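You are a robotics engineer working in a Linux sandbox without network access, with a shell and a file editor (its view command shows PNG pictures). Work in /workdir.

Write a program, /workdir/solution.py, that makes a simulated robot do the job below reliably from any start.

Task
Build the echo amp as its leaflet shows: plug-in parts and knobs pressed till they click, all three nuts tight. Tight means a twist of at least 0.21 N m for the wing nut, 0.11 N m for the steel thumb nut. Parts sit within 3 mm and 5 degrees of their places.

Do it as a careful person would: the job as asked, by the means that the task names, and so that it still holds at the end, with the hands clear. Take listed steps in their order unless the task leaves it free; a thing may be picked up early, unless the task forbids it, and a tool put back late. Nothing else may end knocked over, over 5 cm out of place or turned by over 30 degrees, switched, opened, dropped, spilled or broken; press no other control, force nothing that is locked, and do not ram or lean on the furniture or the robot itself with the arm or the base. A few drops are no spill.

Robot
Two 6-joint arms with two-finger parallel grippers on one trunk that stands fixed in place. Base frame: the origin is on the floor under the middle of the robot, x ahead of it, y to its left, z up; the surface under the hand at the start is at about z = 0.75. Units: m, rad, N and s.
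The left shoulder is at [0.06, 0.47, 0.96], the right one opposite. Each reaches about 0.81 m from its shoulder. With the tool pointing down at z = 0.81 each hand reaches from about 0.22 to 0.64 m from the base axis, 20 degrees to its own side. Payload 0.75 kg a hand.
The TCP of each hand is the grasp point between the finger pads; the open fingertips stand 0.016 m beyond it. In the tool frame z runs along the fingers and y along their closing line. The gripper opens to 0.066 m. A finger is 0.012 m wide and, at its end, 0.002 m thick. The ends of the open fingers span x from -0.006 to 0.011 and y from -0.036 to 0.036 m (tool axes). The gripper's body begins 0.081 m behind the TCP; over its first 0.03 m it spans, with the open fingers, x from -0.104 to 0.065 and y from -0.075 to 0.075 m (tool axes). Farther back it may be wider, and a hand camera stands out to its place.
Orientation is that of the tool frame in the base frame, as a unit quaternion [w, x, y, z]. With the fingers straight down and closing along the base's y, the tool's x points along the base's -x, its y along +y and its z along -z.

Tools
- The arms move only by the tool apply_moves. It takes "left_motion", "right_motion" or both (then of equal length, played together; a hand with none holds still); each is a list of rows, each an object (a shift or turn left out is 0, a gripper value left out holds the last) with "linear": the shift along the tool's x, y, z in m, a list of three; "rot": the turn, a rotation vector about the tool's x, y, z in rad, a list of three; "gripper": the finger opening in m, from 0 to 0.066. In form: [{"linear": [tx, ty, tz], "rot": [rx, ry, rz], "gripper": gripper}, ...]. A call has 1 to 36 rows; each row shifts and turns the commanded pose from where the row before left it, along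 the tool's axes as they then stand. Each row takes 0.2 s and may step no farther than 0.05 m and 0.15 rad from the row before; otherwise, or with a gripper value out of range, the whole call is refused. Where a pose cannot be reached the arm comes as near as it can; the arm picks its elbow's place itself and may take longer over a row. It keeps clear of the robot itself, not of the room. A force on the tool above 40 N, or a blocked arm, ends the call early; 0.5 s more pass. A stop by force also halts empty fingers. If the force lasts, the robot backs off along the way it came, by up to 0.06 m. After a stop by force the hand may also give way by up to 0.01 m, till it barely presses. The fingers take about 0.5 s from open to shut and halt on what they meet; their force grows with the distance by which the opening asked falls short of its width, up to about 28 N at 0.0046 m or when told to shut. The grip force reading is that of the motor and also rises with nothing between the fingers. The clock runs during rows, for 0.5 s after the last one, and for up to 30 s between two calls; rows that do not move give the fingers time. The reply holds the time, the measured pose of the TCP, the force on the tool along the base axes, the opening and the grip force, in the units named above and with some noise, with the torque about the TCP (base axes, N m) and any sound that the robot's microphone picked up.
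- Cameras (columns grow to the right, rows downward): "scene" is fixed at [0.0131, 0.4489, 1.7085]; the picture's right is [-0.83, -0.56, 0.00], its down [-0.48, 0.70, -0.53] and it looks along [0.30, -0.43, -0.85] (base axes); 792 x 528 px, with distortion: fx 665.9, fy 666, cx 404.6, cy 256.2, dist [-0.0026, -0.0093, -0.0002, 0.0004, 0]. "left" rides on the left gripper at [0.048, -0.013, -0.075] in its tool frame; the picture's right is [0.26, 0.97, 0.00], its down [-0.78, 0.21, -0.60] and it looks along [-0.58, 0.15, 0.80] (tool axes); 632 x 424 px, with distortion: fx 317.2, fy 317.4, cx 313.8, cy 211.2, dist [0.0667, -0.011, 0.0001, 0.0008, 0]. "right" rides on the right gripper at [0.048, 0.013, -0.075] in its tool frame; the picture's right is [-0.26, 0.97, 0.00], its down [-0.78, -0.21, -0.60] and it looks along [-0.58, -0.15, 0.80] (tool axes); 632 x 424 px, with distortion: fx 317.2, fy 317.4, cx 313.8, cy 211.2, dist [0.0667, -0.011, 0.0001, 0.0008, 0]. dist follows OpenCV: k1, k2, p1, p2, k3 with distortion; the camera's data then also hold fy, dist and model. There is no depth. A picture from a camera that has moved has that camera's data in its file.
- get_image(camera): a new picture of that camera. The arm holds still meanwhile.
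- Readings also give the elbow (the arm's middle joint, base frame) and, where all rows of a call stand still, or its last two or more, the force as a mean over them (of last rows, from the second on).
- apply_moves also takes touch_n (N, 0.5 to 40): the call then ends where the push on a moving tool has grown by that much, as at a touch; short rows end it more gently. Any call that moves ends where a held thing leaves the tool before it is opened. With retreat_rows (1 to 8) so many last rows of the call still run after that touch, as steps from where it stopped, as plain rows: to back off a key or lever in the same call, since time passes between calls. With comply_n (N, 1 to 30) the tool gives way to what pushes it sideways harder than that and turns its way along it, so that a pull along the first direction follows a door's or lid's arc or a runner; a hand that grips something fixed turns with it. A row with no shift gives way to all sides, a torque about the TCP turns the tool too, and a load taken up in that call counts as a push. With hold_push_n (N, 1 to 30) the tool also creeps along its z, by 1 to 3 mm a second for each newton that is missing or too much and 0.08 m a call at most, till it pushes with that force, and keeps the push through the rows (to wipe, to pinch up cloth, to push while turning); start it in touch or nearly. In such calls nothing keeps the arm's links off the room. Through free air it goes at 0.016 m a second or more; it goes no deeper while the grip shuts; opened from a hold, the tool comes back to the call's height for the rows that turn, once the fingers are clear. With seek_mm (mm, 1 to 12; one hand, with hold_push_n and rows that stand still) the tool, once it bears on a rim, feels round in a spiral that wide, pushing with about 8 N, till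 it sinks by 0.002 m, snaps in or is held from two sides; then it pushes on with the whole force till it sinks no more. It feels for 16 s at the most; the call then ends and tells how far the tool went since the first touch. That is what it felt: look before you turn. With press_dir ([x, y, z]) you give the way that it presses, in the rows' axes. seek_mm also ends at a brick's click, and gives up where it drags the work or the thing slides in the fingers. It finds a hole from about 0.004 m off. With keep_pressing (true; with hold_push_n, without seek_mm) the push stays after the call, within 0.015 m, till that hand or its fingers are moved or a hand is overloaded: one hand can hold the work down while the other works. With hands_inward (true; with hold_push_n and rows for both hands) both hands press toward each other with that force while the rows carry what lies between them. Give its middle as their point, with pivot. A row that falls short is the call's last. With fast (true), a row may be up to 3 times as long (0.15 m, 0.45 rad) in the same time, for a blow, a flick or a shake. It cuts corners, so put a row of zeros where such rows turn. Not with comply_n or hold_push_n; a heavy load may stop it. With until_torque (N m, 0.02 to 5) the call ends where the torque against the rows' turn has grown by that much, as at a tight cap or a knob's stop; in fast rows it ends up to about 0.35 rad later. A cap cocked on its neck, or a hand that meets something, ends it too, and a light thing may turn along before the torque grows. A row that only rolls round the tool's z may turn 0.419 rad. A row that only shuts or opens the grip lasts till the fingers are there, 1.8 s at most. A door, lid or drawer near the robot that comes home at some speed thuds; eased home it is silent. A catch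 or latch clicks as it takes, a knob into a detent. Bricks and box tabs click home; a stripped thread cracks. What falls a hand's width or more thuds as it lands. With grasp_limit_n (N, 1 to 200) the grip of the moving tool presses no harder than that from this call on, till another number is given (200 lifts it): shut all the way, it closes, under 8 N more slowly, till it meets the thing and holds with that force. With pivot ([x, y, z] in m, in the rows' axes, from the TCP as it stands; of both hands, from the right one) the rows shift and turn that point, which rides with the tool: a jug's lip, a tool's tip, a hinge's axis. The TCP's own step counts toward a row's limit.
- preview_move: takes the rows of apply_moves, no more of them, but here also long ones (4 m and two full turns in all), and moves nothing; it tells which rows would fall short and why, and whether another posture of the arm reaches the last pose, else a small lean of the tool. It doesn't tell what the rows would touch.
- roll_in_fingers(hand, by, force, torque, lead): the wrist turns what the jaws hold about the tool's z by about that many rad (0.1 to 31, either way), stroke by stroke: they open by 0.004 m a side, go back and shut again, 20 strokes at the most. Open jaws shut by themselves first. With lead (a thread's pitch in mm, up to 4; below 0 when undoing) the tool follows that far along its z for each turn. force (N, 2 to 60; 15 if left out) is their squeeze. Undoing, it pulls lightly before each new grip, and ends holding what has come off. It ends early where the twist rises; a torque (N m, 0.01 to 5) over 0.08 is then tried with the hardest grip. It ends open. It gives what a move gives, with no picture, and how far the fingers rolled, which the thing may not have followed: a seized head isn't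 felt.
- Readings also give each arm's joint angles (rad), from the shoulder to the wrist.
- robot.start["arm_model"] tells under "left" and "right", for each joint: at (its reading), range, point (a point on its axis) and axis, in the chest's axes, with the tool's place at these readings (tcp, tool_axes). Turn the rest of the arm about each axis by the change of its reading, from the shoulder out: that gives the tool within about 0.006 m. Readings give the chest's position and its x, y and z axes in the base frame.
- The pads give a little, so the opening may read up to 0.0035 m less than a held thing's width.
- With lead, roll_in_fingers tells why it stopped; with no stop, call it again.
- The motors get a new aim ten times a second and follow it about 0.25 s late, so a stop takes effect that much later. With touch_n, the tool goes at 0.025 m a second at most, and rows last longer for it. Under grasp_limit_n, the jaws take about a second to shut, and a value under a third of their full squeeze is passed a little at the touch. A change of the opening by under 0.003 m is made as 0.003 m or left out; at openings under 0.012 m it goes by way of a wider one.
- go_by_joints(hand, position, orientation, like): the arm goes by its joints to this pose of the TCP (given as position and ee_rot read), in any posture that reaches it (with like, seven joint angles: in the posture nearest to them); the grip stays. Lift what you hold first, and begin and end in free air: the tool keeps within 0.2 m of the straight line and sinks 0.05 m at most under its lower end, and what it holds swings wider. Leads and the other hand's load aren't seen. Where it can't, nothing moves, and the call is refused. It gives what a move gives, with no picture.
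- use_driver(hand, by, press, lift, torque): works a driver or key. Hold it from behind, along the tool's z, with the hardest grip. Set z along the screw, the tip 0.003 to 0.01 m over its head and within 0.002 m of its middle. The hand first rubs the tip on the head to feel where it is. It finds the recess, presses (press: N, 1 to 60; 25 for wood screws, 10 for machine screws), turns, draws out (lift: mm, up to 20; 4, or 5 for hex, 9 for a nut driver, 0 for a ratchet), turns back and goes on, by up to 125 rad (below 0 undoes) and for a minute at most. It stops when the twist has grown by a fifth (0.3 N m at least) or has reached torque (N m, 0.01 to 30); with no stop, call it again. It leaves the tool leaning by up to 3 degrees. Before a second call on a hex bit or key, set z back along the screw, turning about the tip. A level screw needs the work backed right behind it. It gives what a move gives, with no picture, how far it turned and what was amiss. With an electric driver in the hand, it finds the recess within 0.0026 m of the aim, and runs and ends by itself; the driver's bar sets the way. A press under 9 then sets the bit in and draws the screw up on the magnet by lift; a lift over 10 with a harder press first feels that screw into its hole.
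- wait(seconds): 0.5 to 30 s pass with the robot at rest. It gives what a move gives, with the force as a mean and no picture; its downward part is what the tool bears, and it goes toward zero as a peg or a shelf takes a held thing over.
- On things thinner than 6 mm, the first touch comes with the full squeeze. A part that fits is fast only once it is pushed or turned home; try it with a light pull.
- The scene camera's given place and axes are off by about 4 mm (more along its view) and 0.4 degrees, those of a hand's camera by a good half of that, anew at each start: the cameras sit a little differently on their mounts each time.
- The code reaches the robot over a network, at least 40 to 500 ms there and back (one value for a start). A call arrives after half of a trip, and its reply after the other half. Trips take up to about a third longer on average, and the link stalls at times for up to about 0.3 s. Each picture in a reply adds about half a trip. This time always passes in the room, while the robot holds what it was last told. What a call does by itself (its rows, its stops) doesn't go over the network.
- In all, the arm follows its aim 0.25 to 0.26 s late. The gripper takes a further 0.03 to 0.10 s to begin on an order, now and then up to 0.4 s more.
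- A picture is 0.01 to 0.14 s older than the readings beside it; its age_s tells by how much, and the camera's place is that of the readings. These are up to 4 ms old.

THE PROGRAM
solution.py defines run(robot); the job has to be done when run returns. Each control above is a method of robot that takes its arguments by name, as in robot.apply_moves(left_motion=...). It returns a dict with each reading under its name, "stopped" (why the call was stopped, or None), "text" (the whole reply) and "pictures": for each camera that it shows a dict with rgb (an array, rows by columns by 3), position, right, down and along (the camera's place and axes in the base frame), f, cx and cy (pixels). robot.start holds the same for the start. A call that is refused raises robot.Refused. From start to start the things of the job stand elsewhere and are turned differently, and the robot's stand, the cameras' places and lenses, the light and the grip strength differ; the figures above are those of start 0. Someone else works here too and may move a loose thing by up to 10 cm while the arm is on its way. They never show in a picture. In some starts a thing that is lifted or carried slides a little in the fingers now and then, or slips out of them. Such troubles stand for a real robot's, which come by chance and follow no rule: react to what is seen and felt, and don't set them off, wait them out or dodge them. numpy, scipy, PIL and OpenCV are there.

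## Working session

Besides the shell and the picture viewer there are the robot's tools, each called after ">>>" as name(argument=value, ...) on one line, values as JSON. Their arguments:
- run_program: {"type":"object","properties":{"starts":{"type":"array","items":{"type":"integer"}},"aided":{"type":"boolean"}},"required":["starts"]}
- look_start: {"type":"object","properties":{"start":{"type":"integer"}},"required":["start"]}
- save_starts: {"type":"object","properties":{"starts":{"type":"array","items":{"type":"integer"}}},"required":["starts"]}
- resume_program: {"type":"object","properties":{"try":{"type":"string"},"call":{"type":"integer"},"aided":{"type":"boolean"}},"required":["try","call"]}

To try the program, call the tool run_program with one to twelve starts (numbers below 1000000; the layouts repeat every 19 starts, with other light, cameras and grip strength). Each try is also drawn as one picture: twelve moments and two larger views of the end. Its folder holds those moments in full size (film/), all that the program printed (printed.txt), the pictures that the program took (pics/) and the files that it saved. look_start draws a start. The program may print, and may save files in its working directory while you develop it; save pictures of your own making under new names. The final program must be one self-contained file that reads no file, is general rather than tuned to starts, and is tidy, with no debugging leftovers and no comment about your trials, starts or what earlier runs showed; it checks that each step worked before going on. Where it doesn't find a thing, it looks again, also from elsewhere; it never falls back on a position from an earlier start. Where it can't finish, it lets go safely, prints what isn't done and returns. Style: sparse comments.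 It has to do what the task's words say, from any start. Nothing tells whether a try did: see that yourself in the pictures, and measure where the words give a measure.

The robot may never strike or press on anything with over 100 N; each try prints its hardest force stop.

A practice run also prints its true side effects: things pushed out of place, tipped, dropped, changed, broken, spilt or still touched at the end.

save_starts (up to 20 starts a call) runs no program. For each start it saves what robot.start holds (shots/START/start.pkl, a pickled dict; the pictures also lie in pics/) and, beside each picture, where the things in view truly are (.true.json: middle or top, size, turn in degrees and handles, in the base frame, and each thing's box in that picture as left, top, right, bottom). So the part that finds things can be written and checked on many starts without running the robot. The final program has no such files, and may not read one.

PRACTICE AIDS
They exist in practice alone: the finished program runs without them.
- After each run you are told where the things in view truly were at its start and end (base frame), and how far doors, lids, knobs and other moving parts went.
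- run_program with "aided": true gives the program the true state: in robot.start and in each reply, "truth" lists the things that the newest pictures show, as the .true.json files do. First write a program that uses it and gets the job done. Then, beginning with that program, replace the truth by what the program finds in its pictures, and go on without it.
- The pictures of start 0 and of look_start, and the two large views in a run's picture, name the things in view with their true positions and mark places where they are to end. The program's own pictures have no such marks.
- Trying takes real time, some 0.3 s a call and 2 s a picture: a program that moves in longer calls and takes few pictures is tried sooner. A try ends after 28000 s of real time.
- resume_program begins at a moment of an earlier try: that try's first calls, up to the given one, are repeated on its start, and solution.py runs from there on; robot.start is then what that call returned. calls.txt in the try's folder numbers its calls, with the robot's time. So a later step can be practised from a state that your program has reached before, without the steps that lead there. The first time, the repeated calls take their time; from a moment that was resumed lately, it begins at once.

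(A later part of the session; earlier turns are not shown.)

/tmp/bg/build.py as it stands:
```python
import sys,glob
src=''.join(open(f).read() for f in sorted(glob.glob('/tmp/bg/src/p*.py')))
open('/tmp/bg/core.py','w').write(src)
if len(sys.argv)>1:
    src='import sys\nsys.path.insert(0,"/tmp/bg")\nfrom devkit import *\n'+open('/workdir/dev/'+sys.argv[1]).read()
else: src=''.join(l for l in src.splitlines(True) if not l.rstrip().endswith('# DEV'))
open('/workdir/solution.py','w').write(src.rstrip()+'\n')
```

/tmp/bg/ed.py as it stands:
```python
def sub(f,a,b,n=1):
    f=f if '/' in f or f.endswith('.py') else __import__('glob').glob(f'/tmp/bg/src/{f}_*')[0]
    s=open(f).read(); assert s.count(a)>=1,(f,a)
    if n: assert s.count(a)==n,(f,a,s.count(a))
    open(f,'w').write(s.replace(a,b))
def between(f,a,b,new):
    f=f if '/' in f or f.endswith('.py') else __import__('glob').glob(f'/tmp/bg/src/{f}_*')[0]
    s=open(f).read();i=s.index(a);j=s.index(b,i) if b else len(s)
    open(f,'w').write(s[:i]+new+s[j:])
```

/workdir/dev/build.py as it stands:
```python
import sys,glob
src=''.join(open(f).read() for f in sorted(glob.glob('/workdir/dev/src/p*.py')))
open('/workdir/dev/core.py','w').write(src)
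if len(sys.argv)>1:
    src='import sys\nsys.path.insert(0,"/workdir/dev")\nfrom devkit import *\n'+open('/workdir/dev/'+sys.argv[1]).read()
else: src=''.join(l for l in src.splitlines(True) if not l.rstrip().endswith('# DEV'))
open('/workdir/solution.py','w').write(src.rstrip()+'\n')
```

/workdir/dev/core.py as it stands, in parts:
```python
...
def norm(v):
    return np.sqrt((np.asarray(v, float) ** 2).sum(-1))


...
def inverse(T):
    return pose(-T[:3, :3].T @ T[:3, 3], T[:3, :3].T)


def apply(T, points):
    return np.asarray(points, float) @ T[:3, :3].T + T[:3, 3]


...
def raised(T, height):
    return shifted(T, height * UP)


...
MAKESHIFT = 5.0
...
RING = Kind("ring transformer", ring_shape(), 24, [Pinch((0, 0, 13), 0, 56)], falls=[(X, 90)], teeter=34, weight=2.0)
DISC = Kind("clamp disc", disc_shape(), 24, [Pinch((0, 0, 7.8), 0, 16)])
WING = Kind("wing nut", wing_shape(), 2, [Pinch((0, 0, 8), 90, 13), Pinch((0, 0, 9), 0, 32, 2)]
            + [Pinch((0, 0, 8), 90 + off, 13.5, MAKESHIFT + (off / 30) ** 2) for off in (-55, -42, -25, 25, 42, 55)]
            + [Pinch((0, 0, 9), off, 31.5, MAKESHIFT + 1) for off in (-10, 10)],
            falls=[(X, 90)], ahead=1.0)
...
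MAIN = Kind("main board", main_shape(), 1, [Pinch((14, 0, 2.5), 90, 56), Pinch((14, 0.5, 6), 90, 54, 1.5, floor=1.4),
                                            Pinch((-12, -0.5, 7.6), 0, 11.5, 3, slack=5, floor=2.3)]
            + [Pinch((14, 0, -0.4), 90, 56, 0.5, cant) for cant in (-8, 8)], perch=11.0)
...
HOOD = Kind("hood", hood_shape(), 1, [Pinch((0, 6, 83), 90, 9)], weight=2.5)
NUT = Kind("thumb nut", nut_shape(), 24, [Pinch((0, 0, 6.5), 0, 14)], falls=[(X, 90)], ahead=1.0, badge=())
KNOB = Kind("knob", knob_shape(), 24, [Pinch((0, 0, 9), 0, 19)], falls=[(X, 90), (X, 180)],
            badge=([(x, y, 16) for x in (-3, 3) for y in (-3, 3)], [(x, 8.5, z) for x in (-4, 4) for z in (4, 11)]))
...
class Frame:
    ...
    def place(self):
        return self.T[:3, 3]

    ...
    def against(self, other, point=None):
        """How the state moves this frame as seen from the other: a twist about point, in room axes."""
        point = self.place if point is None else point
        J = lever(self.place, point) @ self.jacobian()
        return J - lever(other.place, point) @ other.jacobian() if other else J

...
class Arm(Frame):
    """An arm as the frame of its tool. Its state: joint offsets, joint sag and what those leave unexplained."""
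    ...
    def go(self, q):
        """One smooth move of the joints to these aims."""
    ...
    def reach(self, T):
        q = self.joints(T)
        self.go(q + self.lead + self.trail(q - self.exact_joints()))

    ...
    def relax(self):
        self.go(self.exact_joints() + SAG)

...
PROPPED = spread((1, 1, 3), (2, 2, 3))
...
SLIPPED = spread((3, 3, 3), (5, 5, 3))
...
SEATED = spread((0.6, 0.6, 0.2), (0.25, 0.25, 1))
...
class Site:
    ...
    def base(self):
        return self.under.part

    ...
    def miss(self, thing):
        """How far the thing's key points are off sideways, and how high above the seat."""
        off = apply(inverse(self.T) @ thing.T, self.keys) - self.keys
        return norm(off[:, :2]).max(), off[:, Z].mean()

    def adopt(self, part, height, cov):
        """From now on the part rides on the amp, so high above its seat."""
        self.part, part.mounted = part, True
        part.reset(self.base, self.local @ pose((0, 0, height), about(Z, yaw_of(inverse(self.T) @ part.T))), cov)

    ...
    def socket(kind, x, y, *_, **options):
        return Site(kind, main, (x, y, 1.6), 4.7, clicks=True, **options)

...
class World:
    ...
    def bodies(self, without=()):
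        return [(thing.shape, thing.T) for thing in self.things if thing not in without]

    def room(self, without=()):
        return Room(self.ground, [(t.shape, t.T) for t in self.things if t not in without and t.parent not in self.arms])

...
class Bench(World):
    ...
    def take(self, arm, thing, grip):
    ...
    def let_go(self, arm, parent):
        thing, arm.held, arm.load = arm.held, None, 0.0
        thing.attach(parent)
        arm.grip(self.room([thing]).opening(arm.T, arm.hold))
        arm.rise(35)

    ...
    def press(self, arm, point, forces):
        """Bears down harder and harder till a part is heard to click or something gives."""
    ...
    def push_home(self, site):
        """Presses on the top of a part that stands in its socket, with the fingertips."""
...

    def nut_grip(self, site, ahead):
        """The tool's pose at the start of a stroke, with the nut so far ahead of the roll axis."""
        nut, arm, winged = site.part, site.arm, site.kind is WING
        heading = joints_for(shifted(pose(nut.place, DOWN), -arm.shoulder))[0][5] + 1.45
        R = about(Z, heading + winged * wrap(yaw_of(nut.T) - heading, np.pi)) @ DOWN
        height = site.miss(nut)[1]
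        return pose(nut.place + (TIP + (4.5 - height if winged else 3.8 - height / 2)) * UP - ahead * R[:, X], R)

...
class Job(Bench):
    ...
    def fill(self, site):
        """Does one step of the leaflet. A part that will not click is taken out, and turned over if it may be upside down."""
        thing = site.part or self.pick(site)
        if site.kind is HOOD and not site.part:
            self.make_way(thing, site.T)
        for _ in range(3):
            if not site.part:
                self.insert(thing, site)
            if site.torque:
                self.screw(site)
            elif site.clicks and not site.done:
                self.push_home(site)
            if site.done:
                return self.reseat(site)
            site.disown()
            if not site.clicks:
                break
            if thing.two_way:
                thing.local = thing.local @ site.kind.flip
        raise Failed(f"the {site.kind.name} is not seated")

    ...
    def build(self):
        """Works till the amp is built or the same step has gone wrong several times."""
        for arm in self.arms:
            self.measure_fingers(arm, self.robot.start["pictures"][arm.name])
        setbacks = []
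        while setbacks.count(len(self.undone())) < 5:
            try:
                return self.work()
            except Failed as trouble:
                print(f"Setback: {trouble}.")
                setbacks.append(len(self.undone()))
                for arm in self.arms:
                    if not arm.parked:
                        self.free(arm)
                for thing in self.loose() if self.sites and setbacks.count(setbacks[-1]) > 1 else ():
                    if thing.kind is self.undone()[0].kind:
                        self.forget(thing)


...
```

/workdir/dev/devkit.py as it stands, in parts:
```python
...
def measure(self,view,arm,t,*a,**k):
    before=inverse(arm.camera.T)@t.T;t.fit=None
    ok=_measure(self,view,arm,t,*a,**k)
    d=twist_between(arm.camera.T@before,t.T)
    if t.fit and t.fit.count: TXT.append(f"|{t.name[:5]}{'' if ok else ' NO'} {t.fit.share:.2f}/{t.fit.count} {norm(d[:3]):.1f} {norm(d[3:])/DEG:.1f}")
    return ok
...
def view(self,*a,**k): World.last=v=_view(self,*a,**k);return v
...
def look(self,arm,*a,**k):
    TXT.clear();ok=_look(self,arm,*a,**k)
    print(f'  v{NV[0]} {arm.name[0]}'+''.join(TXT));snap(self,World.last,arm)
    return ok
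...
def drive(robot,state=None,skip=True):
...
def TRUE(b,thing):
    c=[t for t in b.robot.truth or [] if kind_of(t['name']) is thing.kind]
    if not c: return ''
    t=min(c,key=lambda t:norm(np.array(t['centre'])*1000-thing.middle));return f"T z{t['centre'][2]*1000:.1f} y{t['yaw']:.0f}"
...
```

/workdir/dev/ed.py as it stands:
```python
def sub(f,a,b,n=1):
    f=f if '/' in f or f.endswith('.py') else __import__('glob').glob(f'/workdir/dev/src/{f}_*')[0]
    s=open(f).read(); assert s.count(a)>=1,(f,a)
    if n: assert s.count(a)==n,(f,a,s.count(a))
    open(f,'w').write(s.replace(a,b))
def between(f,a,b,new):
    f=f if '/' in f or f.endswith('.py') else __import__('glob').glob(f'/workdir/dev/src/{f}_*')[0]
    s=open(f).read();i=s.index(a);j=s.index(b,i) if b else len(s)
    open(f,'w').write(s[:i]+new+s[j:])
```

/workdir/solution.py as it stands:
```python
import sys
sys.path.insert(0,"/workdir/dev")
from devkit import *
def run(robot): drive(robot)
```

```bash
cd /workdir/dev; cat e19.py; cat devkit.py; grep -h "SAVED s1[01]_0\|SAVED s8_0" ../runs/075_start{288,289,292,296,297}/log.txt
```

```text
def run(robot):
    _f=Job.fill
    def fill(self,site):
        if site.kind is not TONE: site.done=True;return
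        _f(self,site)
    Job.fill=fill;KIT.pop(DISC)
    drive(robot,('059_start128','s5_5',554))
import pickle,os,json,time,glob,io
import core
from core import *
np.set_printoptions(legacy="1.25",precision=2,suppress=True,linewidth=170)
KINDS={k.name:k for k in vars(core).values() if isinstance(k,Kind)}
ALIAS={'amplifier chassis':'chassis','amplifier hood':'hood','steel thumb nut':'thumb nut','flat fuse':'fuse','blue player module':'blue module','red radio module':'red module'}
def kind_of(n):
    n=ALIAS.get(n,n)
    return KINDS.get(n) or (KNOB if 'knob' in n else None)
def truth_pose(t):
    k=kind_of(t['name']);R=about(Z,t['yaw']*DEG)
    if t['tilt']>45: R=R@about(X,np.pi/2)
    return pose(np.array(t['centre'])*1000-R@k.shape.middle,R)
def from_truth(b,truth):
    for t in truth:
        k=kind_of(t['name'])
        if k is None: print('unknown',t['name']);continue
        T=truth_pose(t)
        if abs(T[2,3]-750)<2.5 and t['tilt']<45 or k is CHASSIS: T[2,3]=750
        b.add(k,T,np.diag(np.r_[1,1,2 if k is CHASSIS else .3,.3*DEG,.3*DEG,1*DEG]**2))
NV=[0]
def snap(b,view,arm,tag=''):
    os.makedirs('views',exist_ok=True)
    pickle.dump(dict(tag=tag,hand=arm.name,pic={k:v for k,v in view.picture.items() if k!="slopes"},camera=view.camera,tool=arm.T,gap=arm.gap,time=arm.reply['time'],
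        things=[(t.name,t.T,getattr(t.parent,'name',None)) for t in b.things],truth=b.robot.truth),open(f'views/{NV[0]:03d}.pkl','wb'));NV[0]+=1
_vi=View.__init__
def vi(self,picture,*a,**k): _vi(self,picture,*a,**k);self.picture=picture
View.__init__=vi
_measure=World.measure;TXT=[]
def measure(self,view,arm,t,*a,**k):
    before=inverse(arm.camera.T)@t.T;t.fit=None
    ok=_measure(self,view,arm,t,*a,**k)
    d=twist_between(arm.camera.T@before,t.T)
    if t.fit and t.fit.count: TXT.append(f"|{t.name[:5]}{'' if ok else ' NO'} {t.fit.share:.2f}/{t.fit.count} {norm(d[:3]):.1f} {norm(d[3:])/DEG:.1f}")
    return ok
World.measure=measure
_view=World.view
def view(self,*a,**k): World.last=v=_view(self,*a,**k);return v
World.view=view
_look=World.look
def look(self,arm,*a,**k):
    TXT.clear();ok=_look(self,arm,*a,**k)
    print(f'  v{NV[0]} {arm.name[0]}'+''.join(TXT));snap(self,World.last,arm)
    return ok
World.look=look
_bear=World.bearings
def bearings(self,view,arm,*a):
    import sys
    if sys._getframe(1).f_code.co_name!='lift': return _bear(self,view,arm,*a)
    TXT.clear();ok=_bear(self,view,arm);print(f'  v{NV[0]} {arm.name[0]}'+''.join(TXT));snap(self,view,arm);return ok
World.bearings=bearings
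def note(self,view,arm,txt): print(f'  v{NV[0]} {arm.name[0]}',txt);snap(self,view,arm)
World.note=note
class P(pickle.Pickler):
    def persistent_id(s,o):
        if o is s.robot: return 'robot'
        if isinstance(o,Kind): return 'K'+o.name
        if isinstance(o,Shape):
            for k in KINDS.values():
                if k.shape is o: return 'S'+k.name
class U(pickle.Unpickler):
    def persistent_load(s,p): return s.robot if p=='robot' else KINDS[p[1:]] if p[0]=='K' else KINDS[p[1:]].shape
def save(b,name):
    for t in b.things: t.fit=None
    with open(name+'.state','wb') as f: p=P(f);p.robot=b.robot;p.dump(b)
    print('SAVED',name,'call',b.robot.calls,'t',max(a.reply['time'] for a in b.arms))
def restore(robot,path):
    with open(path,'rb') as f: u=U(f);u.robot=robot;return u.load()
class Counting:
    def __init__(s,robot,calls=0): s._r=robot;s.calls=calls;s.start=robot.start;s.Refused=robot.Refused;s.verbose=False;s.truth=None
    def __getattr__(s,n):
        f=getattr(s._r,n)
        def g(**k):
            s.calls+=1
            try: r=f(**k)
            except s.Refused as e: print('    REFUSED',s.calls,n,e,np.round(k.get('like',0),2));raise
            if r.get('truth'): s.truth=r['truth']
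            extra=[l for l in r['text'].split('\n') if l and not l.startswith(('time','left_','right_','chest','truth','stops so far','stopped in','left joints allow','right joints allow'))] if n!='get_image' else []
            if r.get('stopped') or extra: print(f'    #{s.calls} {n[:2]} t={r.get("time")}',(r.get("stopped") or '')[:90],[l[:150] for l in extra if not l.startswith('stopped (')])
            return r
        return g
def st(arm,goal=None,tag=''):
    s=f'  {tag} t={arm.reply["time"]} p={arm.place.round(1)} gap={arm.gap:.1f} gf={arm.reply[arm.name+"_gripper_force"]} F={arm.force} tq={arm.reply[arm.name+"_torque"]} lag={((arm.aim-arm.exact_joints())*1e3).round(0)}'
    if goal is not None: e=twist_between(goal,arm.T);s+=f' err={e[:3].round(1)} {(e[3:]/DEG).round(1)}'
    print(s)
_call=Arm.call
def call(self,control,**k):
    try: _call(self,control,**k)
    finally:
        r=self.reply
        with open('joints.log','ab') as f: pickle.dump(dict(hand=self.name,control=control,aim=self.aim.copy(),q=self.exact_joints(),F=self.force,tq=np.array(r[self.name+'_torque']),stop=r['stopped'],t=r['time'],T=self.T,held=getattr(self.held,'name',None),gap=self.gap),f)
Arm.call=call
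def resume(robot,run,name,calls):
    robot=Counting(robot,calls);b=restore(robot,glob.glob(f'/workdir/runs/{run}*/{name}.state')[0]);return robot,b
def one(b,k,i=0): return b.all_of(k)[i]
def rel(thing,site,tag=''):
    L=inverse(site)@thing.T;print(f'  {tag} rel {L[:3,3].round(2)} rot {(turn_vector(L[:3,:3])/DEG).round(1)}')
World.counts=0
class Dummy:
    calls=0;Refused=Exception
def offline(run,name): return restore(Dummy(),glob.glob(f'/workdir/runs/{run}*/{name}.state')[0])
def why(b,thing,T,arms=None,top=4):
    k=thing.kind;room=b.room([thing]);rows=[]
    for arm in arms or b.arms:
        for g,(G,w) in enumerate(zip(k.tools,k.widths)):
            P=T@k.turns@G;c=grasp_costs(room,arm,P,w,1.);sp=np.minimum(arm.spare_reach(P),arm.spare_reach(raised(P,40))+2);o=opening_for(w,3)
            for i in range(len(P)):
                p=P[i:i+1]
                if sp[i]>-10 and tilt_of(p[0])>124*DEG and abs(p[0,2,1])<.15:
                    cl=[room.above(p,BODY_POINTS,7)[0]-7]+[room.above(p,np.r_[x+(0,o/2,0),(x+(0,o/2,0))*(1,-1,1)],m)[0] for x,m in((TIP_POINTS,1),(SHANK_POINTS,3))]
                    rows.append((min(min(cl),sp[i]-14),f'     {arm.name[0]} g{g} w{w} lean {180-tilt_of(p[0])/DEG:.0f} cost {c[i]:.1f} spare {sp[i]:.0f} body/tip/shank {np.round(cl)}'))
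    for _,r in sorted(rows,reverse=True)[:top]: print(r)
def wall(b,x): Room.stamp(b.ground,np.array([(xx,y,1500) for xx in (x,950) for y in (-900,800)]))

_plan=Bench.plan
def keep(self,shots):
    pack=lambda p: dict(p,rgb=cv2.imencode('.png',p['rgb'])[1])
    start=dict(self.robot.start);start['pictures']={k:pack(p) for k,p in start['pictures'].items()}
    log=[dict(hand=a.name,reply={k:v for k,v in r.items() if k not in('pictures','text')},pic=pack(p),truth=[]) for a,r,p in shots]
    pickle.dump((start,log),open(f'tour{self.tours}.pkl','wb'))
Job.keep=keep

import sys,traceback,builtins
OUT=sys.stdout;SUM=[];NS=[0]
def where(e): return ' < '.join(f'{f.name}:{f.lineno}' for f in traceback.extract_tb(e.__traceback__)[::-1] if f.filename.endswith('core.py'))
_fill=Job.fill
def fill(self,site):
    i=self.sites.index(site)+2;save(self,f's{i}_{NS[0]}');print('=====',i,site.kind.name);self.step=i;_fill(self,site)
Job.fill=fill
_work=Job.work
def work(self):
    try:
        if getattr(self,'skip',False):
            self.skip=False
            for site in self.undone(): self.fill(site)
        else: _work(self)
    except Exception as e:
        NS[0]+=1;print('\nFAIL',repr(e),where(e));SUM.append(f'#{self.robot.calls} v{NV[0]} s{getattr(self,"step",0)} {str(e)[:55]} [{where(e)[:40]}]');save(self,f'f{NS[0]}')
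        if NS[0]>=Job.most: raise KeyError('enough')
        raise
Job.work=work;Job.most=7
_mr=Job.make_room
def make_room(self): print();save(self,f's1_{NS[0]}');_mr(self)
Job.make_room=make_room
def drive(robot,state=None,skip=True):
    t=time.time();sys.stdout=open('log.txt','w',buffering=1)
    try:
        if state: robot,b=resume(robot,*state);b.skip=skip;b.measure_fingers=lambda *a:None
        else: b=Job(Counting(robot))
        if state:
            del b.measure_fingers;Job.measure_fingers=lambda *a:None;b.robot.start=dict(b.robot.start,pictures=dict(left=None,right=None));Job.keep=lambda *a:None
            if not skip:
                for arm in b.arms:
                    if not arm.parked: b.free(arm)
        b.build()
        for arm in b.arms: b.park(arm)
    except Exception as e: SUM.append('CRASH '+repr(e)[:80]+where(e)[:60])
    finally: sys.stdout=OUT
    print('\n'.join(SUM[-7:]));print('undone',len(b.undone()),'wall',round((time.time()-t)/60),'cpu',round(time.process_time()))
def TRUE(b,thing):
    c=[t for t in b.robot.truth or [] if kind_of(t['name']) is thing.kind]
    if not c: return ''
    t=min(c,key=lambda t:norm(np.array(t['centre'])*1000-thing.middle));return f"T z{t['centre'][2]*1000:.1f} y{t['yaw']:.0f}"
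core.TRUE=TRUE
SAVED s8_0 call 573 t 757.9
SAVED s10_0 call 653 t 861.4
SAVED s11_0 call 708 t 963.2
SAVED s8_0 call 576 t 853.8
SAVED s10_0 call 673 t 1010.8
SAVED s11_0 call 750 t 1165.2
SAVED s8_0 call 575 t 685.9
SAVED s10_0 call 688 t 836.3
SAVED s11_0 call 746 t 940.7
SAVED s8_0 call 593 t 967.0
SAVED s10_0 call 685 t 1120.8
SAVED s11_0 call 762 t 1264.4
SAVED s8_0 call 617 t 810.1
SAVED s10_0 call 704 t 953.8
SAVED s11_0 call 763 t 1069.9
```

```bash
cd /workdir/dev; cp -r src old/src_075; cat > _p.py <<'E'
from ed import *
sub('p9','''    def nut_grip(self, site, ahead):''','''    def tug(self, site):
        """Lifts a part a little in its socket. If the board comes along, the part has clicked unheard."""
        thing, board = site.part, site.base
        costs = self.costs(self.room([thing]), thing.kind, thing.T, 2.0)[0]
        a, g, k = np.unravel_index(costs.argmin(), costs.shape)
        if costs.min() > MAKESHIFT:
            return
        arm, thing.local = self.arms[a], thing.local @ thing.kind.turns[k]
        self.take(arm, thing, thing.kind.grips[g])
        self.measure(self.view(arm), arm, board)
        low, start = arm.aim, arm.T
        for height in range(2, 12):
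            if arm.place[Z] < start[Z, 3] + 2.5:
                arm.reach(raised(start, height))
        fit = self.fit(self.view(arm), board.against(arm.camera), board.shape, board.T, self.bodies([board]), SLIPPED)
        left, along = (norm(apply(fit.T - T, site.local[:3, 3])) for T in (board.T, arm.T @ inverse(start) @ board.T))
        print("   tug", thing.name, (arm.place - start[:3, 3]).round(1), round(fit.share, 2), round(left, 1), round(along, 1), TRUE(self, board))  # DEV
        site.done = fit.share > 0.55 and along < left - 1
        arm.go(low)
        self.press(arm, thing.place, (3,))
        arm.relax()
        self.let_go(arm, board)
        site.adopt(thing, 0, SEATED)
        site.done |= "snap" in arm.heard

    def nut_grip(self, site, ahead):''')
sub('pA','''                self.push_home(site)
            if site.done:''','''                self.push_home(site)
                if not site.done and site.base.kind is MAIN:
                    self.tug(site)
            if site.done:''')
sub('pA','''            except Failed as trouble:''','''            except (Failed, ValueError, self.robot.Refused) as trouble:''')
E
python3 _p.py
cat > e25.py <<'E'
import random
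def run(robot):
    rng=random.Random(int(robot.start['pictures']['scene']['rgb'].sum()));DEAF=[False]
    _c=Arm.call
    def call(self,*a,**k):
        try: _c(self,*a,**k)
        finally:
            if DEAF[0] and 'snap' in self.heard: print('   (unheard snap)');self.heard=self.heard.replace('snap','')
    Arm.call=call
    _f=Job.fill
    def fill(self,site):
        if site.kind in (HOOD,NUT,KNOB,RING,DISC,WING): site.done=True;return
        DEAF[0]=site.clicks and rng.random()<.5
        try: _f(self,site)
        finally: DEAF[0]=False
        if site.clicks:
            arm=site.arm;self.look(arm,site.base,PROPPED,True);print('   board',np.round(site.under.miss(site.base),2),TRUE(self,site.base))
    Job.fill=fill
    drive(robot)
E
python3 build.py e25.py; grep -n "Refused" devkit.py | head -3
```

```text
70:    def __init__(s,robot,calls=0): s._r=robot;s.calls=calls;s.start=robot.start;s.Refused=robot.Refused;s.verbose=False;s.truth=None
76:            except s.Refused as e: print('    REFUSED',s.calls,n,e,np.round(k.get('like',0),2));raise
100:    calls=0;Refused=Exception
```

>>> run_program(starts=[304,305,306,308,309,310], aided=true)

```text
start 304: the program ran to its end; ended at 1318 s after 983 calls; force stops 0; side effects: none; picture: runs/076_start304/film.png
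truly, at the start (base frame, m): amplifier chassis middle [0.466, -0.03, 0.786], turned -88.0 degrees; ring transformer middle [0.346, 0.15, 0.763], turned -51.0 degrees; clamp disc middle [0.307, -0.032, 0.754], turned -39.0 degrees; main board middle [0.513, -0.228, 0.764], turned -90.0 degrees; tone board middle [0.512, -0.314, 0.772], turned 0.0 degrees; amplifier hood middle [0.488, 0.214, 0.795], turned 89.0 degrees; wing nut middle [0.394, 0.392, 0.757], turned -120.0 degrees; capacitor middle [0.454, -0.504, 0.758], turned 93.0 degrees; capacitor middle [0.373, -0.202, 0.758], turned 28.0 degrees; heat sink middle [0.578, -0.266, 0.757], turned -21.0 degrees; relay middle [0.313, -0.348, 0.758], turned 6.0 degrees; blue player module middle [0.311, -0.207, 0.769], turned -108.0 degrees; red radio module middle [0.297, -0.25, 0.769], turned -108.0 degrees; flat fuse middle [0.597, -0.384, 0.753], turned 28.0 degrees; steel thumb nut middle [0.325, -0.513, 0.755], turned -107.0 degrees; steel thumb nut middle [0.387, -0.346, 0.755], turned -18.0 degrees
truly, at the end (base frame, m): amplifier chassis middle [0.325, -0.014, 0.786], turned -90.0 degrees; ring transformer middle [0.346, 0.15, 0.763], turned -51.0 degrees; clamp disc middle [0.462, -0.406, 0.754], turned -38.0 degrees; main board middle [0.355, -0.048, 0.77], turned -90.0 degrees; tone board middle [0.279, -0.014, 0.802], turned -90.0 degrees; amplifier hood middle [0.488, 0.214, 0.795], turned 89.0 degrees; wing nut middle [0.394, 0.392, 0.757], turned -120.0 degrees; capacitor middle [0.344, -0.008, 0.782], turned 180.0 degrees; capacitor middle [0.368, -0.008, 0.782], turned -109.0 degrees; heat sink middle [0.373, -0.05, 0.785], turned -90.0 degrees; relay middle [0.369, -0.09, 0.777], turned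 -90.0 degrees; blue player module middle [0.345, -0.036, 0.784], turned -90.0 degrees; red radio module middle [0.345, -0.062, 0.784], turned -90.0 degrees; flat fuse middle [0.345, -0.087, 0.777], turned 90.0 degrees; steel thumb nut middle [0.325, -0.513, 0.755], turned -107.0 degrees; steel thumb nut middle [0.387, -0.346, 0.755], turned -18.0 degrees
#603 v70 s11 the heat sink is not where it was [lose:1657 < check:2014 < take:2017 < lif]
undone 0 wall 15 cpu 229

start 305: the program ran to its end; ended at 963 s after 670 calls; force stops 0; side effects: none; picture: runs/076_start305/film.png
truly, at the start (base frame, m): amplifier chassis middle [0.47, 0.07, 0.786], turned -94.0 degrees; ring transformer middle [0.318, 0.172, 0.763], turned 83.0 degrees; clamp disc middle [0.32, 0.277, 0.754], turned 170.0 degrees; main board middle [0.489, -0.134, 0.764], turned -92.0 degrees; tone board middle [0.402, -0.305, 0.772], turned -1.0 degrees; amplifier hood middle [0.47, 0.344, 0.795], turned -95.0 degrees; wing nut middle [0.282, 0.361, 0.757], turned 53.0 degrees; capacitor middle [0.503, -0.407, 0.758], turned -17.0 degrees; capacitor middle [0.415, -0.365, 0.758], turned 134.0 degrees; heat sink middle [0.313, -0.241, 0.757], turned 54.0 degrees; relay middle [0.59, -0.277, 0.758], turned 67.0 degrees; blue player module middle [0.367, -0.086, 0.769], turned -91.0 degrees; red radio module middle [0.366, -0.131, 0.769], turned -91.0 degrees; flat fuse middle [0.62, -0.206, 0.753], turned 120.0 degrees; steel thumb nut middle [0.284, -0.419, 0.755], turned 71.0 degrees; steel thumb nut middle [0.318, 0.031, 0.755], turned 78.0 degrees
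truly, at the end (base frame, m): amplifier chassis middle [0.333, 0.056, 0.786], turned -91.0 degrees; ring transformer middle [0.351, 0.372, 0.763], turned 125.0 degrees; clamp disc middle [0.32, 0.277, 0.754], turned 170.0 degrees; main board middle [0.361, 0.021, 0.77], turned -91.0 degrees; tone board middle [0.287, 0.057, 0.802], turned -92.0 degrees; amplifier hood middle [0.47, 0.344, 0.795], turned -95.0 degrees; wing nut middle [0.282, 0.361, 0.757], turned 53.0 degrees; capacitor middle [0.375, 0.061, 0.782], turned 107.0 degrees; capacitor middle [0.351, 0.061, 0.782], turned 77.0 degrees; blue player module middle [0.351, 0.033, 0.784], turned -92.0 degrees; flat fuse middle [0.35, -0.018, 0.777], turned 89.0 degrees; steel thumb nut middle [0.284, -0.419, 0.755], turned 71.0 degrees; amplifier knob middle [0.49, 0.495, 0.758], turned 154.0 degrees; amplifier knob middle [0.405, 0.529, 0.758], turned 22.0 degrees; amplifier knob middle [0.603, 0.356, 0.758], turned -73.0 degrees; amplifier knob middle [0.349, 0.492, 0.758], turned -39.0 degrees

undone 0 wall 11 cpu 138

start 306: the program ran to its end; ended at 1194 s after 842 calls; force stops 0; side effects: none; picture: runs/076_start306/film.png
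truly, at the start (base frame, m): amplifier chassis middle [0.477, 0.076, 0.786], turned -91.0 degrees; ring transformer middle [0.308, 0.159, 0.763], turned 76.0 degrees; clamp disc middle [0.375, 0.258, 0.754], turned -113.0 degrees; main board middle [0.491, -0.127, 0.764], turned -86.0 degrees; tone board middle [0.326, -0.288, 0.772], turned 88.0 degrees; amplifier hood middle [0.445, 0.42, 0.795], turned 94.0 degrees; wing nut middle [0.465, 0.25, 0.757], turned 121.0 degrees; capacitor middle [0.559, -0.266, 0.758], turned -174.0 degrees; capacitor middle [0.285, -0.352, 0.758], turned 50.0 degrees; heat sink middle [0.432, -0.284, 0.757], turned -163.0 degrees; relay middle [0.544, -0.333, 0.758], turned 80.0 degrees; blue player module middle [0.295, -0.086, 0.769], turned -86.0 degrees; red radio module middle [0.299, -0.131, 0.769], turned -86.0 degrees; flat fuse middle [0.311, 0.031, 0.753], turned -166.0 degrees; steel thumb nut middle [0.35, -0.403, 0.755], turned -132.0 degrees; steel thumb nut middle [0.662, -0.366, 0.755], turned 173.0 degrees
truly, at the end (base frame, m): amplifier chassis middle [0.323, 0.053, 0.786], turned -93.0 degrees; ring transformer middle [0.315, 0.343, 0.763], turned 76.0 degrees; clamp disc middle [0.375, 0.258, 0.754], turned -113.0 degrees; main board middle [0.351, 0.017, 0.77], turned -93.0 degrees; tone board middle [0.277, 0.055, 0.802], turned -93.0 degrees; amplifier hood middle [0.445, 0.42, 0.795], turned 94.0 degrees; wing nut middle [0.465, 0.25, 0.757], turned 121.0 degrees; capacitor middle [0.342, 0.058, 0.782], turned 139.0 degrees; capacitor middle [0.366, 0.056, 0.782], turned 105.0 degrees; heat sink middle [0.369, 0.014, 0.785], turned 86.0 degrees; relay middle [0.363, -0.026, 0.777], turned 87.0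 degrees; blue player module middle [0.342, 0.029, 0.784], turned -93.0 degrees; red radio module middle [0.34, 0.004, 0.784], turned -93.0 degrees; flat fuse middle [0.339, -0.021, 0.777], turned 86.0 degrees; steel thumb nut middle [0.35, -0.403, 0.755], turned -132.0 degrees; steel thumb nut middle [0.662, -0.366, 0.755], turned 173.0 degrees

undone 0 wall 13 cpu 141

start 308: the program ran to its end; ended at 1375 s after 843 calls; force stops 0; side effects: none; picture: runs/076_start308/film.png
truly, at the start (base frame, m): amplifier chassis middle [0.442, -0.03, 0.786], turned -88.0 degrees; ring transformer middle [0.339, 0.162, 0.763], turned -15.0 degrees; clamp disc middle [0.31, 0.283, 0.754], turned 98.0 degrees; main board middle [0.524, -0.254, 0.764], turned -86.0 degrees; tone board middle [0.591, -0.453, 0.772], turned 98.0 degrees; amplifier hood middle [0.459, 0.225, 0.795], turned -91.0 degrees; wing nut middle [0.584, 0.219, 0.757], turned 106.0 degrees; capacitor middle [0.323, -0.131, 0.758], turned 48.0 degrees; capacitor middle [0.598, -0.287, 0.758], turned 45.0 degrees; heat sink middle [0.437, -0.39, 0.757], turned -167.0 degrees; relay middle [0.329, -0.223, 0.758], turned 87.0 degrees; blue player module middle [0.388, -0.224, 0.769], turned -92.0 degrees; red radio module middle [0.386, -0.269, 0.769], turned -92.0 degrees; flat fuse middle [0.319, -0.36, 0.753], turned -77.0 degrees; steel thumb nut middle [0.54, -0.111, 0.755], turned -130.0 degrees; steel thumb nut middle [0.549, -0.488, 0.755], turned 160.0 degrees
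truly, at the end (base frame, m): amplifier chassis middle [0.332, -0.004, 0.786], turned -92.0 degrees; ring transformer middle [0.339, 0.162, 0.763], turned -15.0 degrees; clamp disc middle [0.31, 0.283, 0.754], turned 98.0 degrees; main board middle [0.361, -0.039, 0.77], turned -92.0 degrees; tone board middle [0.287, -0.003, 0.802], turned -92.0 degrees; amplifier hood middle [0.459, 0.225, 0.795], turned -91.0 degrees; wing nut middle [0.584, 0.219, 0.757], turned 106.0 degrees; capacitor middle [0.351, 0.001, 0.782], turned -132.0 degrees; capacitor middle [0.375, 0.001, 0.782], turned -157.0 degrees; heat sink middle [0.379, -0.042, 0.785], turned 88.0 degrees; relay middle [0.374, -0.081, 0.777], turned 88.0 degrees; blue player module middle [0.351, -0.027, 0.784], turned -92.0 degrees; red radio module middle [0.35, -0.053, 0.784], turned -92.0 degrees; flat fuse middle [0.35, -0.078, 0.777], turned 88.0 degrees; steel thumb nut middle [0.549, -0.488, 0.755], turned 160.0 degrees; amplifier knob middle [0.397, 0.389, 0.758], turned -52.0 degrees
#192 v17 s6 stopped in row 4 (right hand): the held thing left the  [call:1052 < follow:1070 < steer:1952 < t]
undone 0 wall 14 cpu 177

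start 309: the program ran to its end; ended at 1103 s after 705 calls; force stops 0; side effects: none; picture: runs/076_start309/film.png
truly, at the start (base frame, m): amplifier chassis middle [0.453, 0.072, 0.786], turned -90.0 degrees; ring transformer middle [0.33, 0.153, 0.763], turned -103.0 degrees; clamp disc middle [0.351, 0.319, 0.754], turned -145.0 degrees; main board middle [0.525, -0.117, 0.764], turned -91.0 degrees; tone board middle [0.529, -0.234, 0.772], turned 170.0 degrees; amplifier hood middle [0.473, 0.327, 0.795], turned -90.0 degrees; wing nut middle [0.549, 0.142, 0.757], turned 84.0 degrees; capacitor middle [0.29, -0.153, 0.758], turned -123.0 degrees; capacitor middle [0.474, -0.306, 0.758], turned -31.0 degrees; heat sink middle [0.306, -0.33, 0.757], turned 77.0 degrees; relay middle [0.542, -0.334, 0.758], turned -122.0 degrees; blue player module middle [0.357, -0.093, 0.769], turned -78.0 degrees; red radio module middle [0.367, -0.137, 0.769], turned -78.0 degrees; flat fuse middle [0.297, -0.107, 0.753], turned 132.0 degrees; steel thumb nut middle [0.377, -0.336, 0.755], turned 119.0 degrees; steel thumb nut middle [0.274, -0.193, 0.755], turned 27.0 degrees
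truly, at the end (base frame, m): amplifier chassis middle [0.324, 0.052, 0.786], turned -91.0 degrees; ring transformer middle [0.297, 0.241, 0.763], turned -66.0 degrees; clamp disc middle [0.351, 0.319, 0.754], turned -145.0 degrees; main board middle [0.353, 0.017, 0.77], turned -92.0 degrees; tone board middle [0.278, 0.053, 0.802], turned -91.0 degrees; amplifier hood middle [0.473, 0.327, 0.795], turned -90.0 degrees; capacitor middle [0.343, 0.058, 0.782], turned -179.0 degrees; capacitor middle [0.367, 0.057, 0.782], turned 125.0 degrees; heat sink middle [0.371, 0.015, 0.785], turned 88.0 degrees; relay middle [0.366, -0.025, 0.777], turned -91.0 degrees; blue player module middle [0.344, 0.03, 0.784], turned 89.0 degrees; red radio module middle [0.343, 0.004, 0.784], turned -91.0 degrees; flat fuse middle [0.342, -0.021, 0.777], turned 89.0 degrees; steel thumb nut middle [0.377, -0.336, 0.755], turned 119.0 degrees; steel thumb nut middle [0.274, -0.193, 0.755], turned 27.0 degrees; amplifier knob middle [0.315, 0.495, 0.758], turned -55.0 degrees
#132 v9 s5 the tone board is not where it was [lose:1657 < check:2014 < take:2017 < lif]
undone 0 wall 12 cpu 164

start 310: the program ran to its end; ended at 994 s after 771 calls; force stops 0; side effects: none; picture: runs/076_start310/film.png
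truly, at the start (base frame, m): amplifier chassis middle [0.504, -0.016, 0.786], turned -99.0 degrees; ring transformer middle [0.36, 0.205, 0.763], turned -21.0 degrees; clamp disc middle [0.489, 0.401, 0.754], turned -152.0 degrees; main board middle [0.556, -0.227, 0.764], turned -94.0 degrees; tone board middle [0.369, -0.483, 0.775], turned 94.0 degrees; amplifier hood middle [0.533, 0.239, 0.795], turned -91.0 degrees; wing nut middle [0.416, 0.334, 0.757], turned 25.0 degrees; capacitor middle [0.552, -0.429, 0.758], turned -139.0 degrees; capacitor middle [0.498, -0.348, 0.758], turned -6.0 degrees; heat sink middle [0.677, -0.468, 0.757], turned -121.0 degrees; relay middle [0.435, -0.444, 0.758], turned -157.0 degrees; blue player module middle [0.366, -0.234, 0.769], turned -64.0 degrees; red radio module middle [0.386, -0.274, 0.769], turned -64.0 degrees; flat fuse middle [0.33, -0.404, 0.753], turned -6.0 degrees; steel thumb nut middle [0.488, -0.171, 0.755], turned 86.0 degrees; steel thumb nut middle [0.386, -0.369, 0.755], turned -94.0 degrees
truly, at the end (base frame, m): amplifier chassis middle [0.37, -0.011, 0.786], turned -99.0 degrees; ring transformer middle [0.36, 0.205, 0.763], turned -21.0 degrees; main board middle [0.394, -0.05, 0.77], turned -99.0 degrees; tone board middle [0.324, -0.004, 0.802], turned -99.0 degrees; amplifier hood middle [0.533, 0.239, 0.795], turned -91.0 degrees; wing nut middle [0.416, 0.334, 0.757], turned 25.0 degrees; capacitor middle [0.413, -0.012, 0.782], turned 164.0 degrees; capacitor middle [0.389, -0.008, 0.782], turned 61.0 degrees; heat sink middle [0.411, -0.054, 0.785], turned -99.0 degrees; relay middle [0.401, -0.093, 0.777], turned -99.0 degrees; blue player module middle [0.386, -0.036, 0.784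], turned -99.0 degrees; red radio module middle [0.382, -0.062, 0.784], turned -99.0 degrees; flat fuse middle [0.378, -0.087, 0.777], turned 81.0 degrees; steel thumb nut middle [0.488, -0.171, 0.755], turned 86.0 degrees; steel thumb nut middle [0.386, -0.369, 0.755], turned -94.0 degrees; amplifier knob middle [0.679, 0.287, 0.758], turned -42.0 degrees

undone 0 wall 12 cpu 151
```

```bash
cd /workdir; grep -h "tug\|unheard\|board \[" runs/076_*/log.txt | head -80; ls runs | tail -10; df -h /workdir | tail -1
```

```text
   tight tone board [-0.5  0.9 -0.7]
   (unheard snap)
   tug fuse [ 0.2 -0.3  3.9] 0.58 4.5 1.2 T z775.0 y-89
   board [ 0.25 -0.15] T z770.0 y-89
   (unheard snap)
   tug relay [-0.8 -1.4  3. ] 0.64 3.5 0.1 T z773.0 y-90
   (unheard snap)
   board [0.15 0.01] T z770.0 y-90
   (unheard snap)
   tug capacitor [0.5 1.  2.3] 0.63 2.2 0.4 T z772.0 y-90
   board [ 0.23 -0.01] T z770.0 y-90
   (unheard snap)
   tug capacitor [-0.  -0.3  3. ] 0.77 2.9 0.2 T z773.0 y-90
   board [0.2  0.01] T z770.0 y-90
   tug heat sink [-0.3 -1.2  3. ] 0.64 0.6 3.0 T z771.0 y-90
   board [ 0.24 -0.01] T z770.0 y-90
   (unheard snap)
   (unheard snap)
   tug blue module [-0.3 -0.7  2.5] 0.7 2.5 0.4 T z773.0 y-90
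   board [ 0.31 -0.  ] T z770.0 y-90
   board [ 0.36 -0.01] T z770.0 y-90
   tight tone board [-0.1 -0.6 -0.1]
   (unheard snap)
   tug fuse [-0.9 -0.7  3. ] 0.61 3.1 0.2 T z773.0 y-92
   board [ 0.15 -0.1 ] T z770.0 y-92
   board [ 0.16 -0.12] T z770.0 y-91
   (unheard snap)
   (unheard snap)
   tug capacitor [-0.5  0.5  2.9] 0.69 3.4 0.4 T z773.0 y-91
   board [0.44 0.05] T z770.0 y-91
   board [0.39 0.04] T z770.0 y-91
   board [0.35 0.04] T z770.0 y-92
   board [ 0.27 -0.04] T z770.0 y-92
   board [ 0.26 -0.12] T z770.0 y-91
   tight tone board [ 0.5  0.5 -0.4]
   board [0.67 0.04] T z770.0 y-93
   (unheard snap)
   (unheard snap)
   tug relay [-0.7 -0.4  2.2] 0.65 2.4 0.1 T z773.0 y-94
   board [0.63 0.08] T z770.0 y-94
   board [0.49 0.06] T z770.0 y-93
   (unheard snap)
   (unheard snap)
   tug capacitor [-0.   0.6  2.5] 0.75 3.2 0.5 T z774.0 y-93
   board [0.38 0.14] T z770.0 y-93
   tug heat sink [0.2 1.8 3.9] 0.75 1.8 2.8 T z771.0 y-93
   board [0.35 0.14] T z770.0 y-93
   board [0.29 0.09] T z770.0 y-93
   (unheard snap)
   (unheard snap)
   tug red module [-1.4  1.4  3.3] 0.58 4.5 0.7 T z774.0 y-93
   board [0.24 0.09] T z770.0 y-93
   tight tone board [ 0.6 -0.   0. ]
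   tight main board [-0.   0.6  0.8]
   (unheard snap)
   tug fuse [-0.7 -0.2  3.4] 0.66 3.6 0.1 T z773.0 y-91
   board [ 0.58 -0.01] T z770.0 y-91
   (unheard snap)
   tug relay [-0.4 -0.7  2.9] 0.68 2.5 0.5 T z773.0 y-92
   board [0.47 0.09] T z770.0 y-92
   board [0.47 0.07] T z770.0 y-92
   (unheard snap)
   (unheard snap)
   tug capacitor [-0.5  1.2  3.3] 0.71 3.5 0.4 T z773.0 y-91
   board [0.37 0.18] T z770.0 y-91
   (unheard snap)
   tug heat sink [-0.6 -0.7  4.6] 0.77 4.9 0.2 T z775.0 y-92
   board [0.38 0.12] T z770.0 y-92
   board [0.3  0.09] T z770.0 y-92
   board [0.27 0.05] T z770.0 y-92
   tight tone board [-0.   0.2 -0.5]
   tight main board [0.3 0.8 0.6]
   (unheard snap)
   tug fuse [-0.8 -0.7  2.3] 0.61 2.7 0.1 T z773.0 y-92
   board [ 0.52 -0.03] T z770.0 y-91
   board [ 0.48 -0.05] T z770.0 y-91
   board [0.36 0.02] T z770.0 y-91
   board [0.23 0.02] T z770.0 y-91
   (unheard snap)
   (unheard snap)
075_start298
075_start299
075_start301
075_start307
076_start304
076_start305
076_start306
076_start308
076_start309
076_start310
/dev/vda        252G   50G   32G  62% /
```

```bash
cd /workdir/dev; cat build.py; grep -n "def tug" -A45 src/p9_bench.py; grep -n "tug" src/*.py
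```

```text
import sys,glob
src=''.join(open(f).read() for f in sorted(glob.glob('/workdir/dev/src/p*.py')))
open('/workdir/dev/core.py','w').write(src)
if len(sys.argv)>1:
    src='import sys\nsys.path.insert(0,"/workdir/dev")\nfrom devkit import *\n'+open('/workdir/dev/'+sys.argv[1]).read()
else: src=''.join(l for l in src.splitlines(True) if not l.rstrip().endswith('# DEV'))
open('/workdir/solution.py','w').write(src.rstrip()+'\n')
458:    def tug(self, site):
459-        """Lifts a part a little in its socket. If the board comes along, the part has clicked unheard."""
460-        thing, board = site.part, site.base
461-        costs = self.costs(self.room([thing]), thing.kind, thing.T, 2.0)[0]
462-        a, g, k = np.unravel_index(costs.argmin(), costs.shape)
463-        if costs.min() > MAKESHIFT:
464-            return
465-        arm, thing.local = self.arms[a], thing.local @ thing.kind.turns[k]
466-        self.take(arm, thing, thing.kind.grips[g])
467-        self.measure(self.view(arm), arm, board)
468-        low, start = arm.aim, arm.T
469-        for height in range(2, 12):
470-            if arm.place[Z] < start[Z, 3] + 2.5:
471-                arm.reach(raised(start, height))
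472-        fit = self.fit(self.view(arm), board.against(arm.camera), board.shape, board.T, self.bodies([board]), SLIPPED)
473-        left, along = (norm(apply(fit.T - T, site.local[:3, 3])) for T in (board.T, arm.T @ inverse(start) @ board.T))
474-        print("   tug", thing.name, (arm.place - start[:3, 3]).round(1), round(fit.share, 2), round(left, 1), round(along, 1), TRUE(self, board))  # DEV
475-        site.done = fit.share > 0.55 and along < left - 1
476-        arm.go(low)
477-        self.press(arm, thing.place, (3,))
478-        arm.relax()
479-        self.let_go(arm, board)
480-        site.adopt(thing, 0, SEATED)
481-        site.done |= "snap" in arm.heard
482-
483-    def nut_grip(self, site, ahead):
484-        """The tool's pose at the start of a stroke, with the nut so far ahead of the roll axis."""
485-        nut, arm, winged = site.part, site.arm, site.kind is WING
486-        heading = joints_for(shifted(pose(nut.place, DOWN), -arm.shoulder))[0][5] + 1.45
487-        R = about(Z, heading + winged * wrap(yaw_of(nut.T) - heading, np.pi)) @ DOWN
488-        height = site.miss(nut)[1]
489-        return pose(nut.place + (TIP + (4.5 - height if winged else 3.8 - height / 2)) * UP - ahead * R[:, X], R)
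490-
491-    def screw(self, site):
492-        """Turns a nut home in strokes. A wing nut is tight at its torque, a round one once the fingers have slipped on it."""
493-        nut, arm, winged = site.part, site.arm, site.kind is WING
494-        opening, free, proof, rubs = 48 if winged else 34, [], 0.0, False
495-        if not arm.held:
496-            self.travel(arm, raised(self.nut_grip(site, 0), 25), opening)
497-            if not self.look(arm, nut, SLIPPED, True) and self.amp_seen:
498-                site.disown()
499-                self.lose(nut, "is not on its thread")
500-        for stroke in range(32):
501-            height = site.miss(nut)[1]
502-            near_seat = height < (2 if rubs else 1)
503-            if not arm.held:
src/p9_bench.py:458:    def tug(self, site):
src/p9_bench.py:474:        print("   tug", thing.name, (arm.place - start[:3, 3]).round(1), round(fit.share, 2), round(left, 1), round(along, 1), TRUE(self, board))  # DEV
src/pA_job.py:104:                    self.tug(site)
```

```bash
cd /workdir/dev; cp -r src old/src_076; python3 build.py; cd /workdir; wc solution.py; grep -n "DEV\|TRUE\|truth\|open(\|imwrite\|pickle\|devkit" solution.py; grep -n "print(" solution.py; grep -n "#" solution.py | head -50; python3 -c "
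import time; t=time.time(); import solution; print(time.time()-t)"; head -30 solution.py; du -sh runs; rm -rf runs/06[5-9]_*/pics; df -h /workdir | tail -1
```

```text
  2599  15683 125671 solution.py
213:    def footprint(self, margin=0.0, count=2):
1835:                Room.stamp(self.ground, apply(thing.T, thing.shape.footprint(-6 if thing.kind is MAIN else 4)))
2121:        sole, large = thing.shape.footprint(0, 10), thing.shape.radius > 50
2196:                        [apply(T, hood.shape.footprint(30))], waiting)
2208:        areas += [] if stop is None else [apply(stop, thing.shape.footprint(20 if thing.kind is HOOD else 40))]
2489:        sole = apply(chassis.T, chassis.shape.footprint(0, 18))
2508:            lane = apply(chassis.T, chassis.shape.footprint(20))
2520:            self.clear_away(screens, [apply(hood.T, hood.shape.footprint(-30)) for hood in screens])
2582:                print(f"Setback: {trouble}.")
2599:    print("Not done: " + ", ".join(undone) + "." if undone else "The amp is built.")
34:# ---------------------------------------------------------------- geometry
258:# ---------------------------------------------------------------- the kit
260:# Colours are red, green, blue and the finish: 1 mirrors its surroundings, -1 is rounded and shows no creases.
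435:# A finger's cross sections from its tip back: z, x from and to, and its inner and outer face.
561:# In the order in which they are looked for.
566:# ---------------------------------------------------------------- seeing
568:# Stresses differences of hue over those of brightness, which shadows make too.
822:# ---------------------------------------------------------------- knowing where things are
905:# ---------------------------------------------------------------- the arms
915:# A joint trails its aim by the sag, and by the friction band against its motion.
1155:# ---------------------------------------------------------------- room to move
1298:# ---------------------------------------------------------------- finding things
1538:# ---------------------------------------------------------------- the table and its things
1918:# ---------------------------------------------------------------- handling things
1920:# Tool poses, from a point, that show the point at a slant between the open fingers.
2324:        arm.relax()  # Before any picture, as a click is not heard while one is taken.
2439:# ---------------------------------------------------------------- the job
2441:# Where a hand goes to survey its side of the table: x, y, z, yaw and lean in degrees.
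0.928048849105835
"""Builds the echo amp. Lengths are in mm, angles in rad, poses are 4 x 4 matrices."""
import itertools
from collections import namedtuple
from contextlib import suppress
from operator import itemgetter

import cv2
import numpy as np
from scipy.linalg import block_diag
from scipy.optimize import minimize
from scipy.spatial import ConvexHull
from scipy.spatial.transform import Rotation

DEG = np.pi / 180
X, Y, Z = 0, 1, 2
UP = np.array([0.0, 0.0, 1.0])
TABLE_Z, TABLE_EDGE = 750.0, 265.0
HANDS = ("left", "right")
first = itemgetter(0)


class Failed(Exception):
    """A step did not work out."""


class Stopped(Failed):
    """The robot ended a move early."""


class Overloaded(Stopped):
48G	runs
/dev/vda        252G   47G   35G  58% /
```

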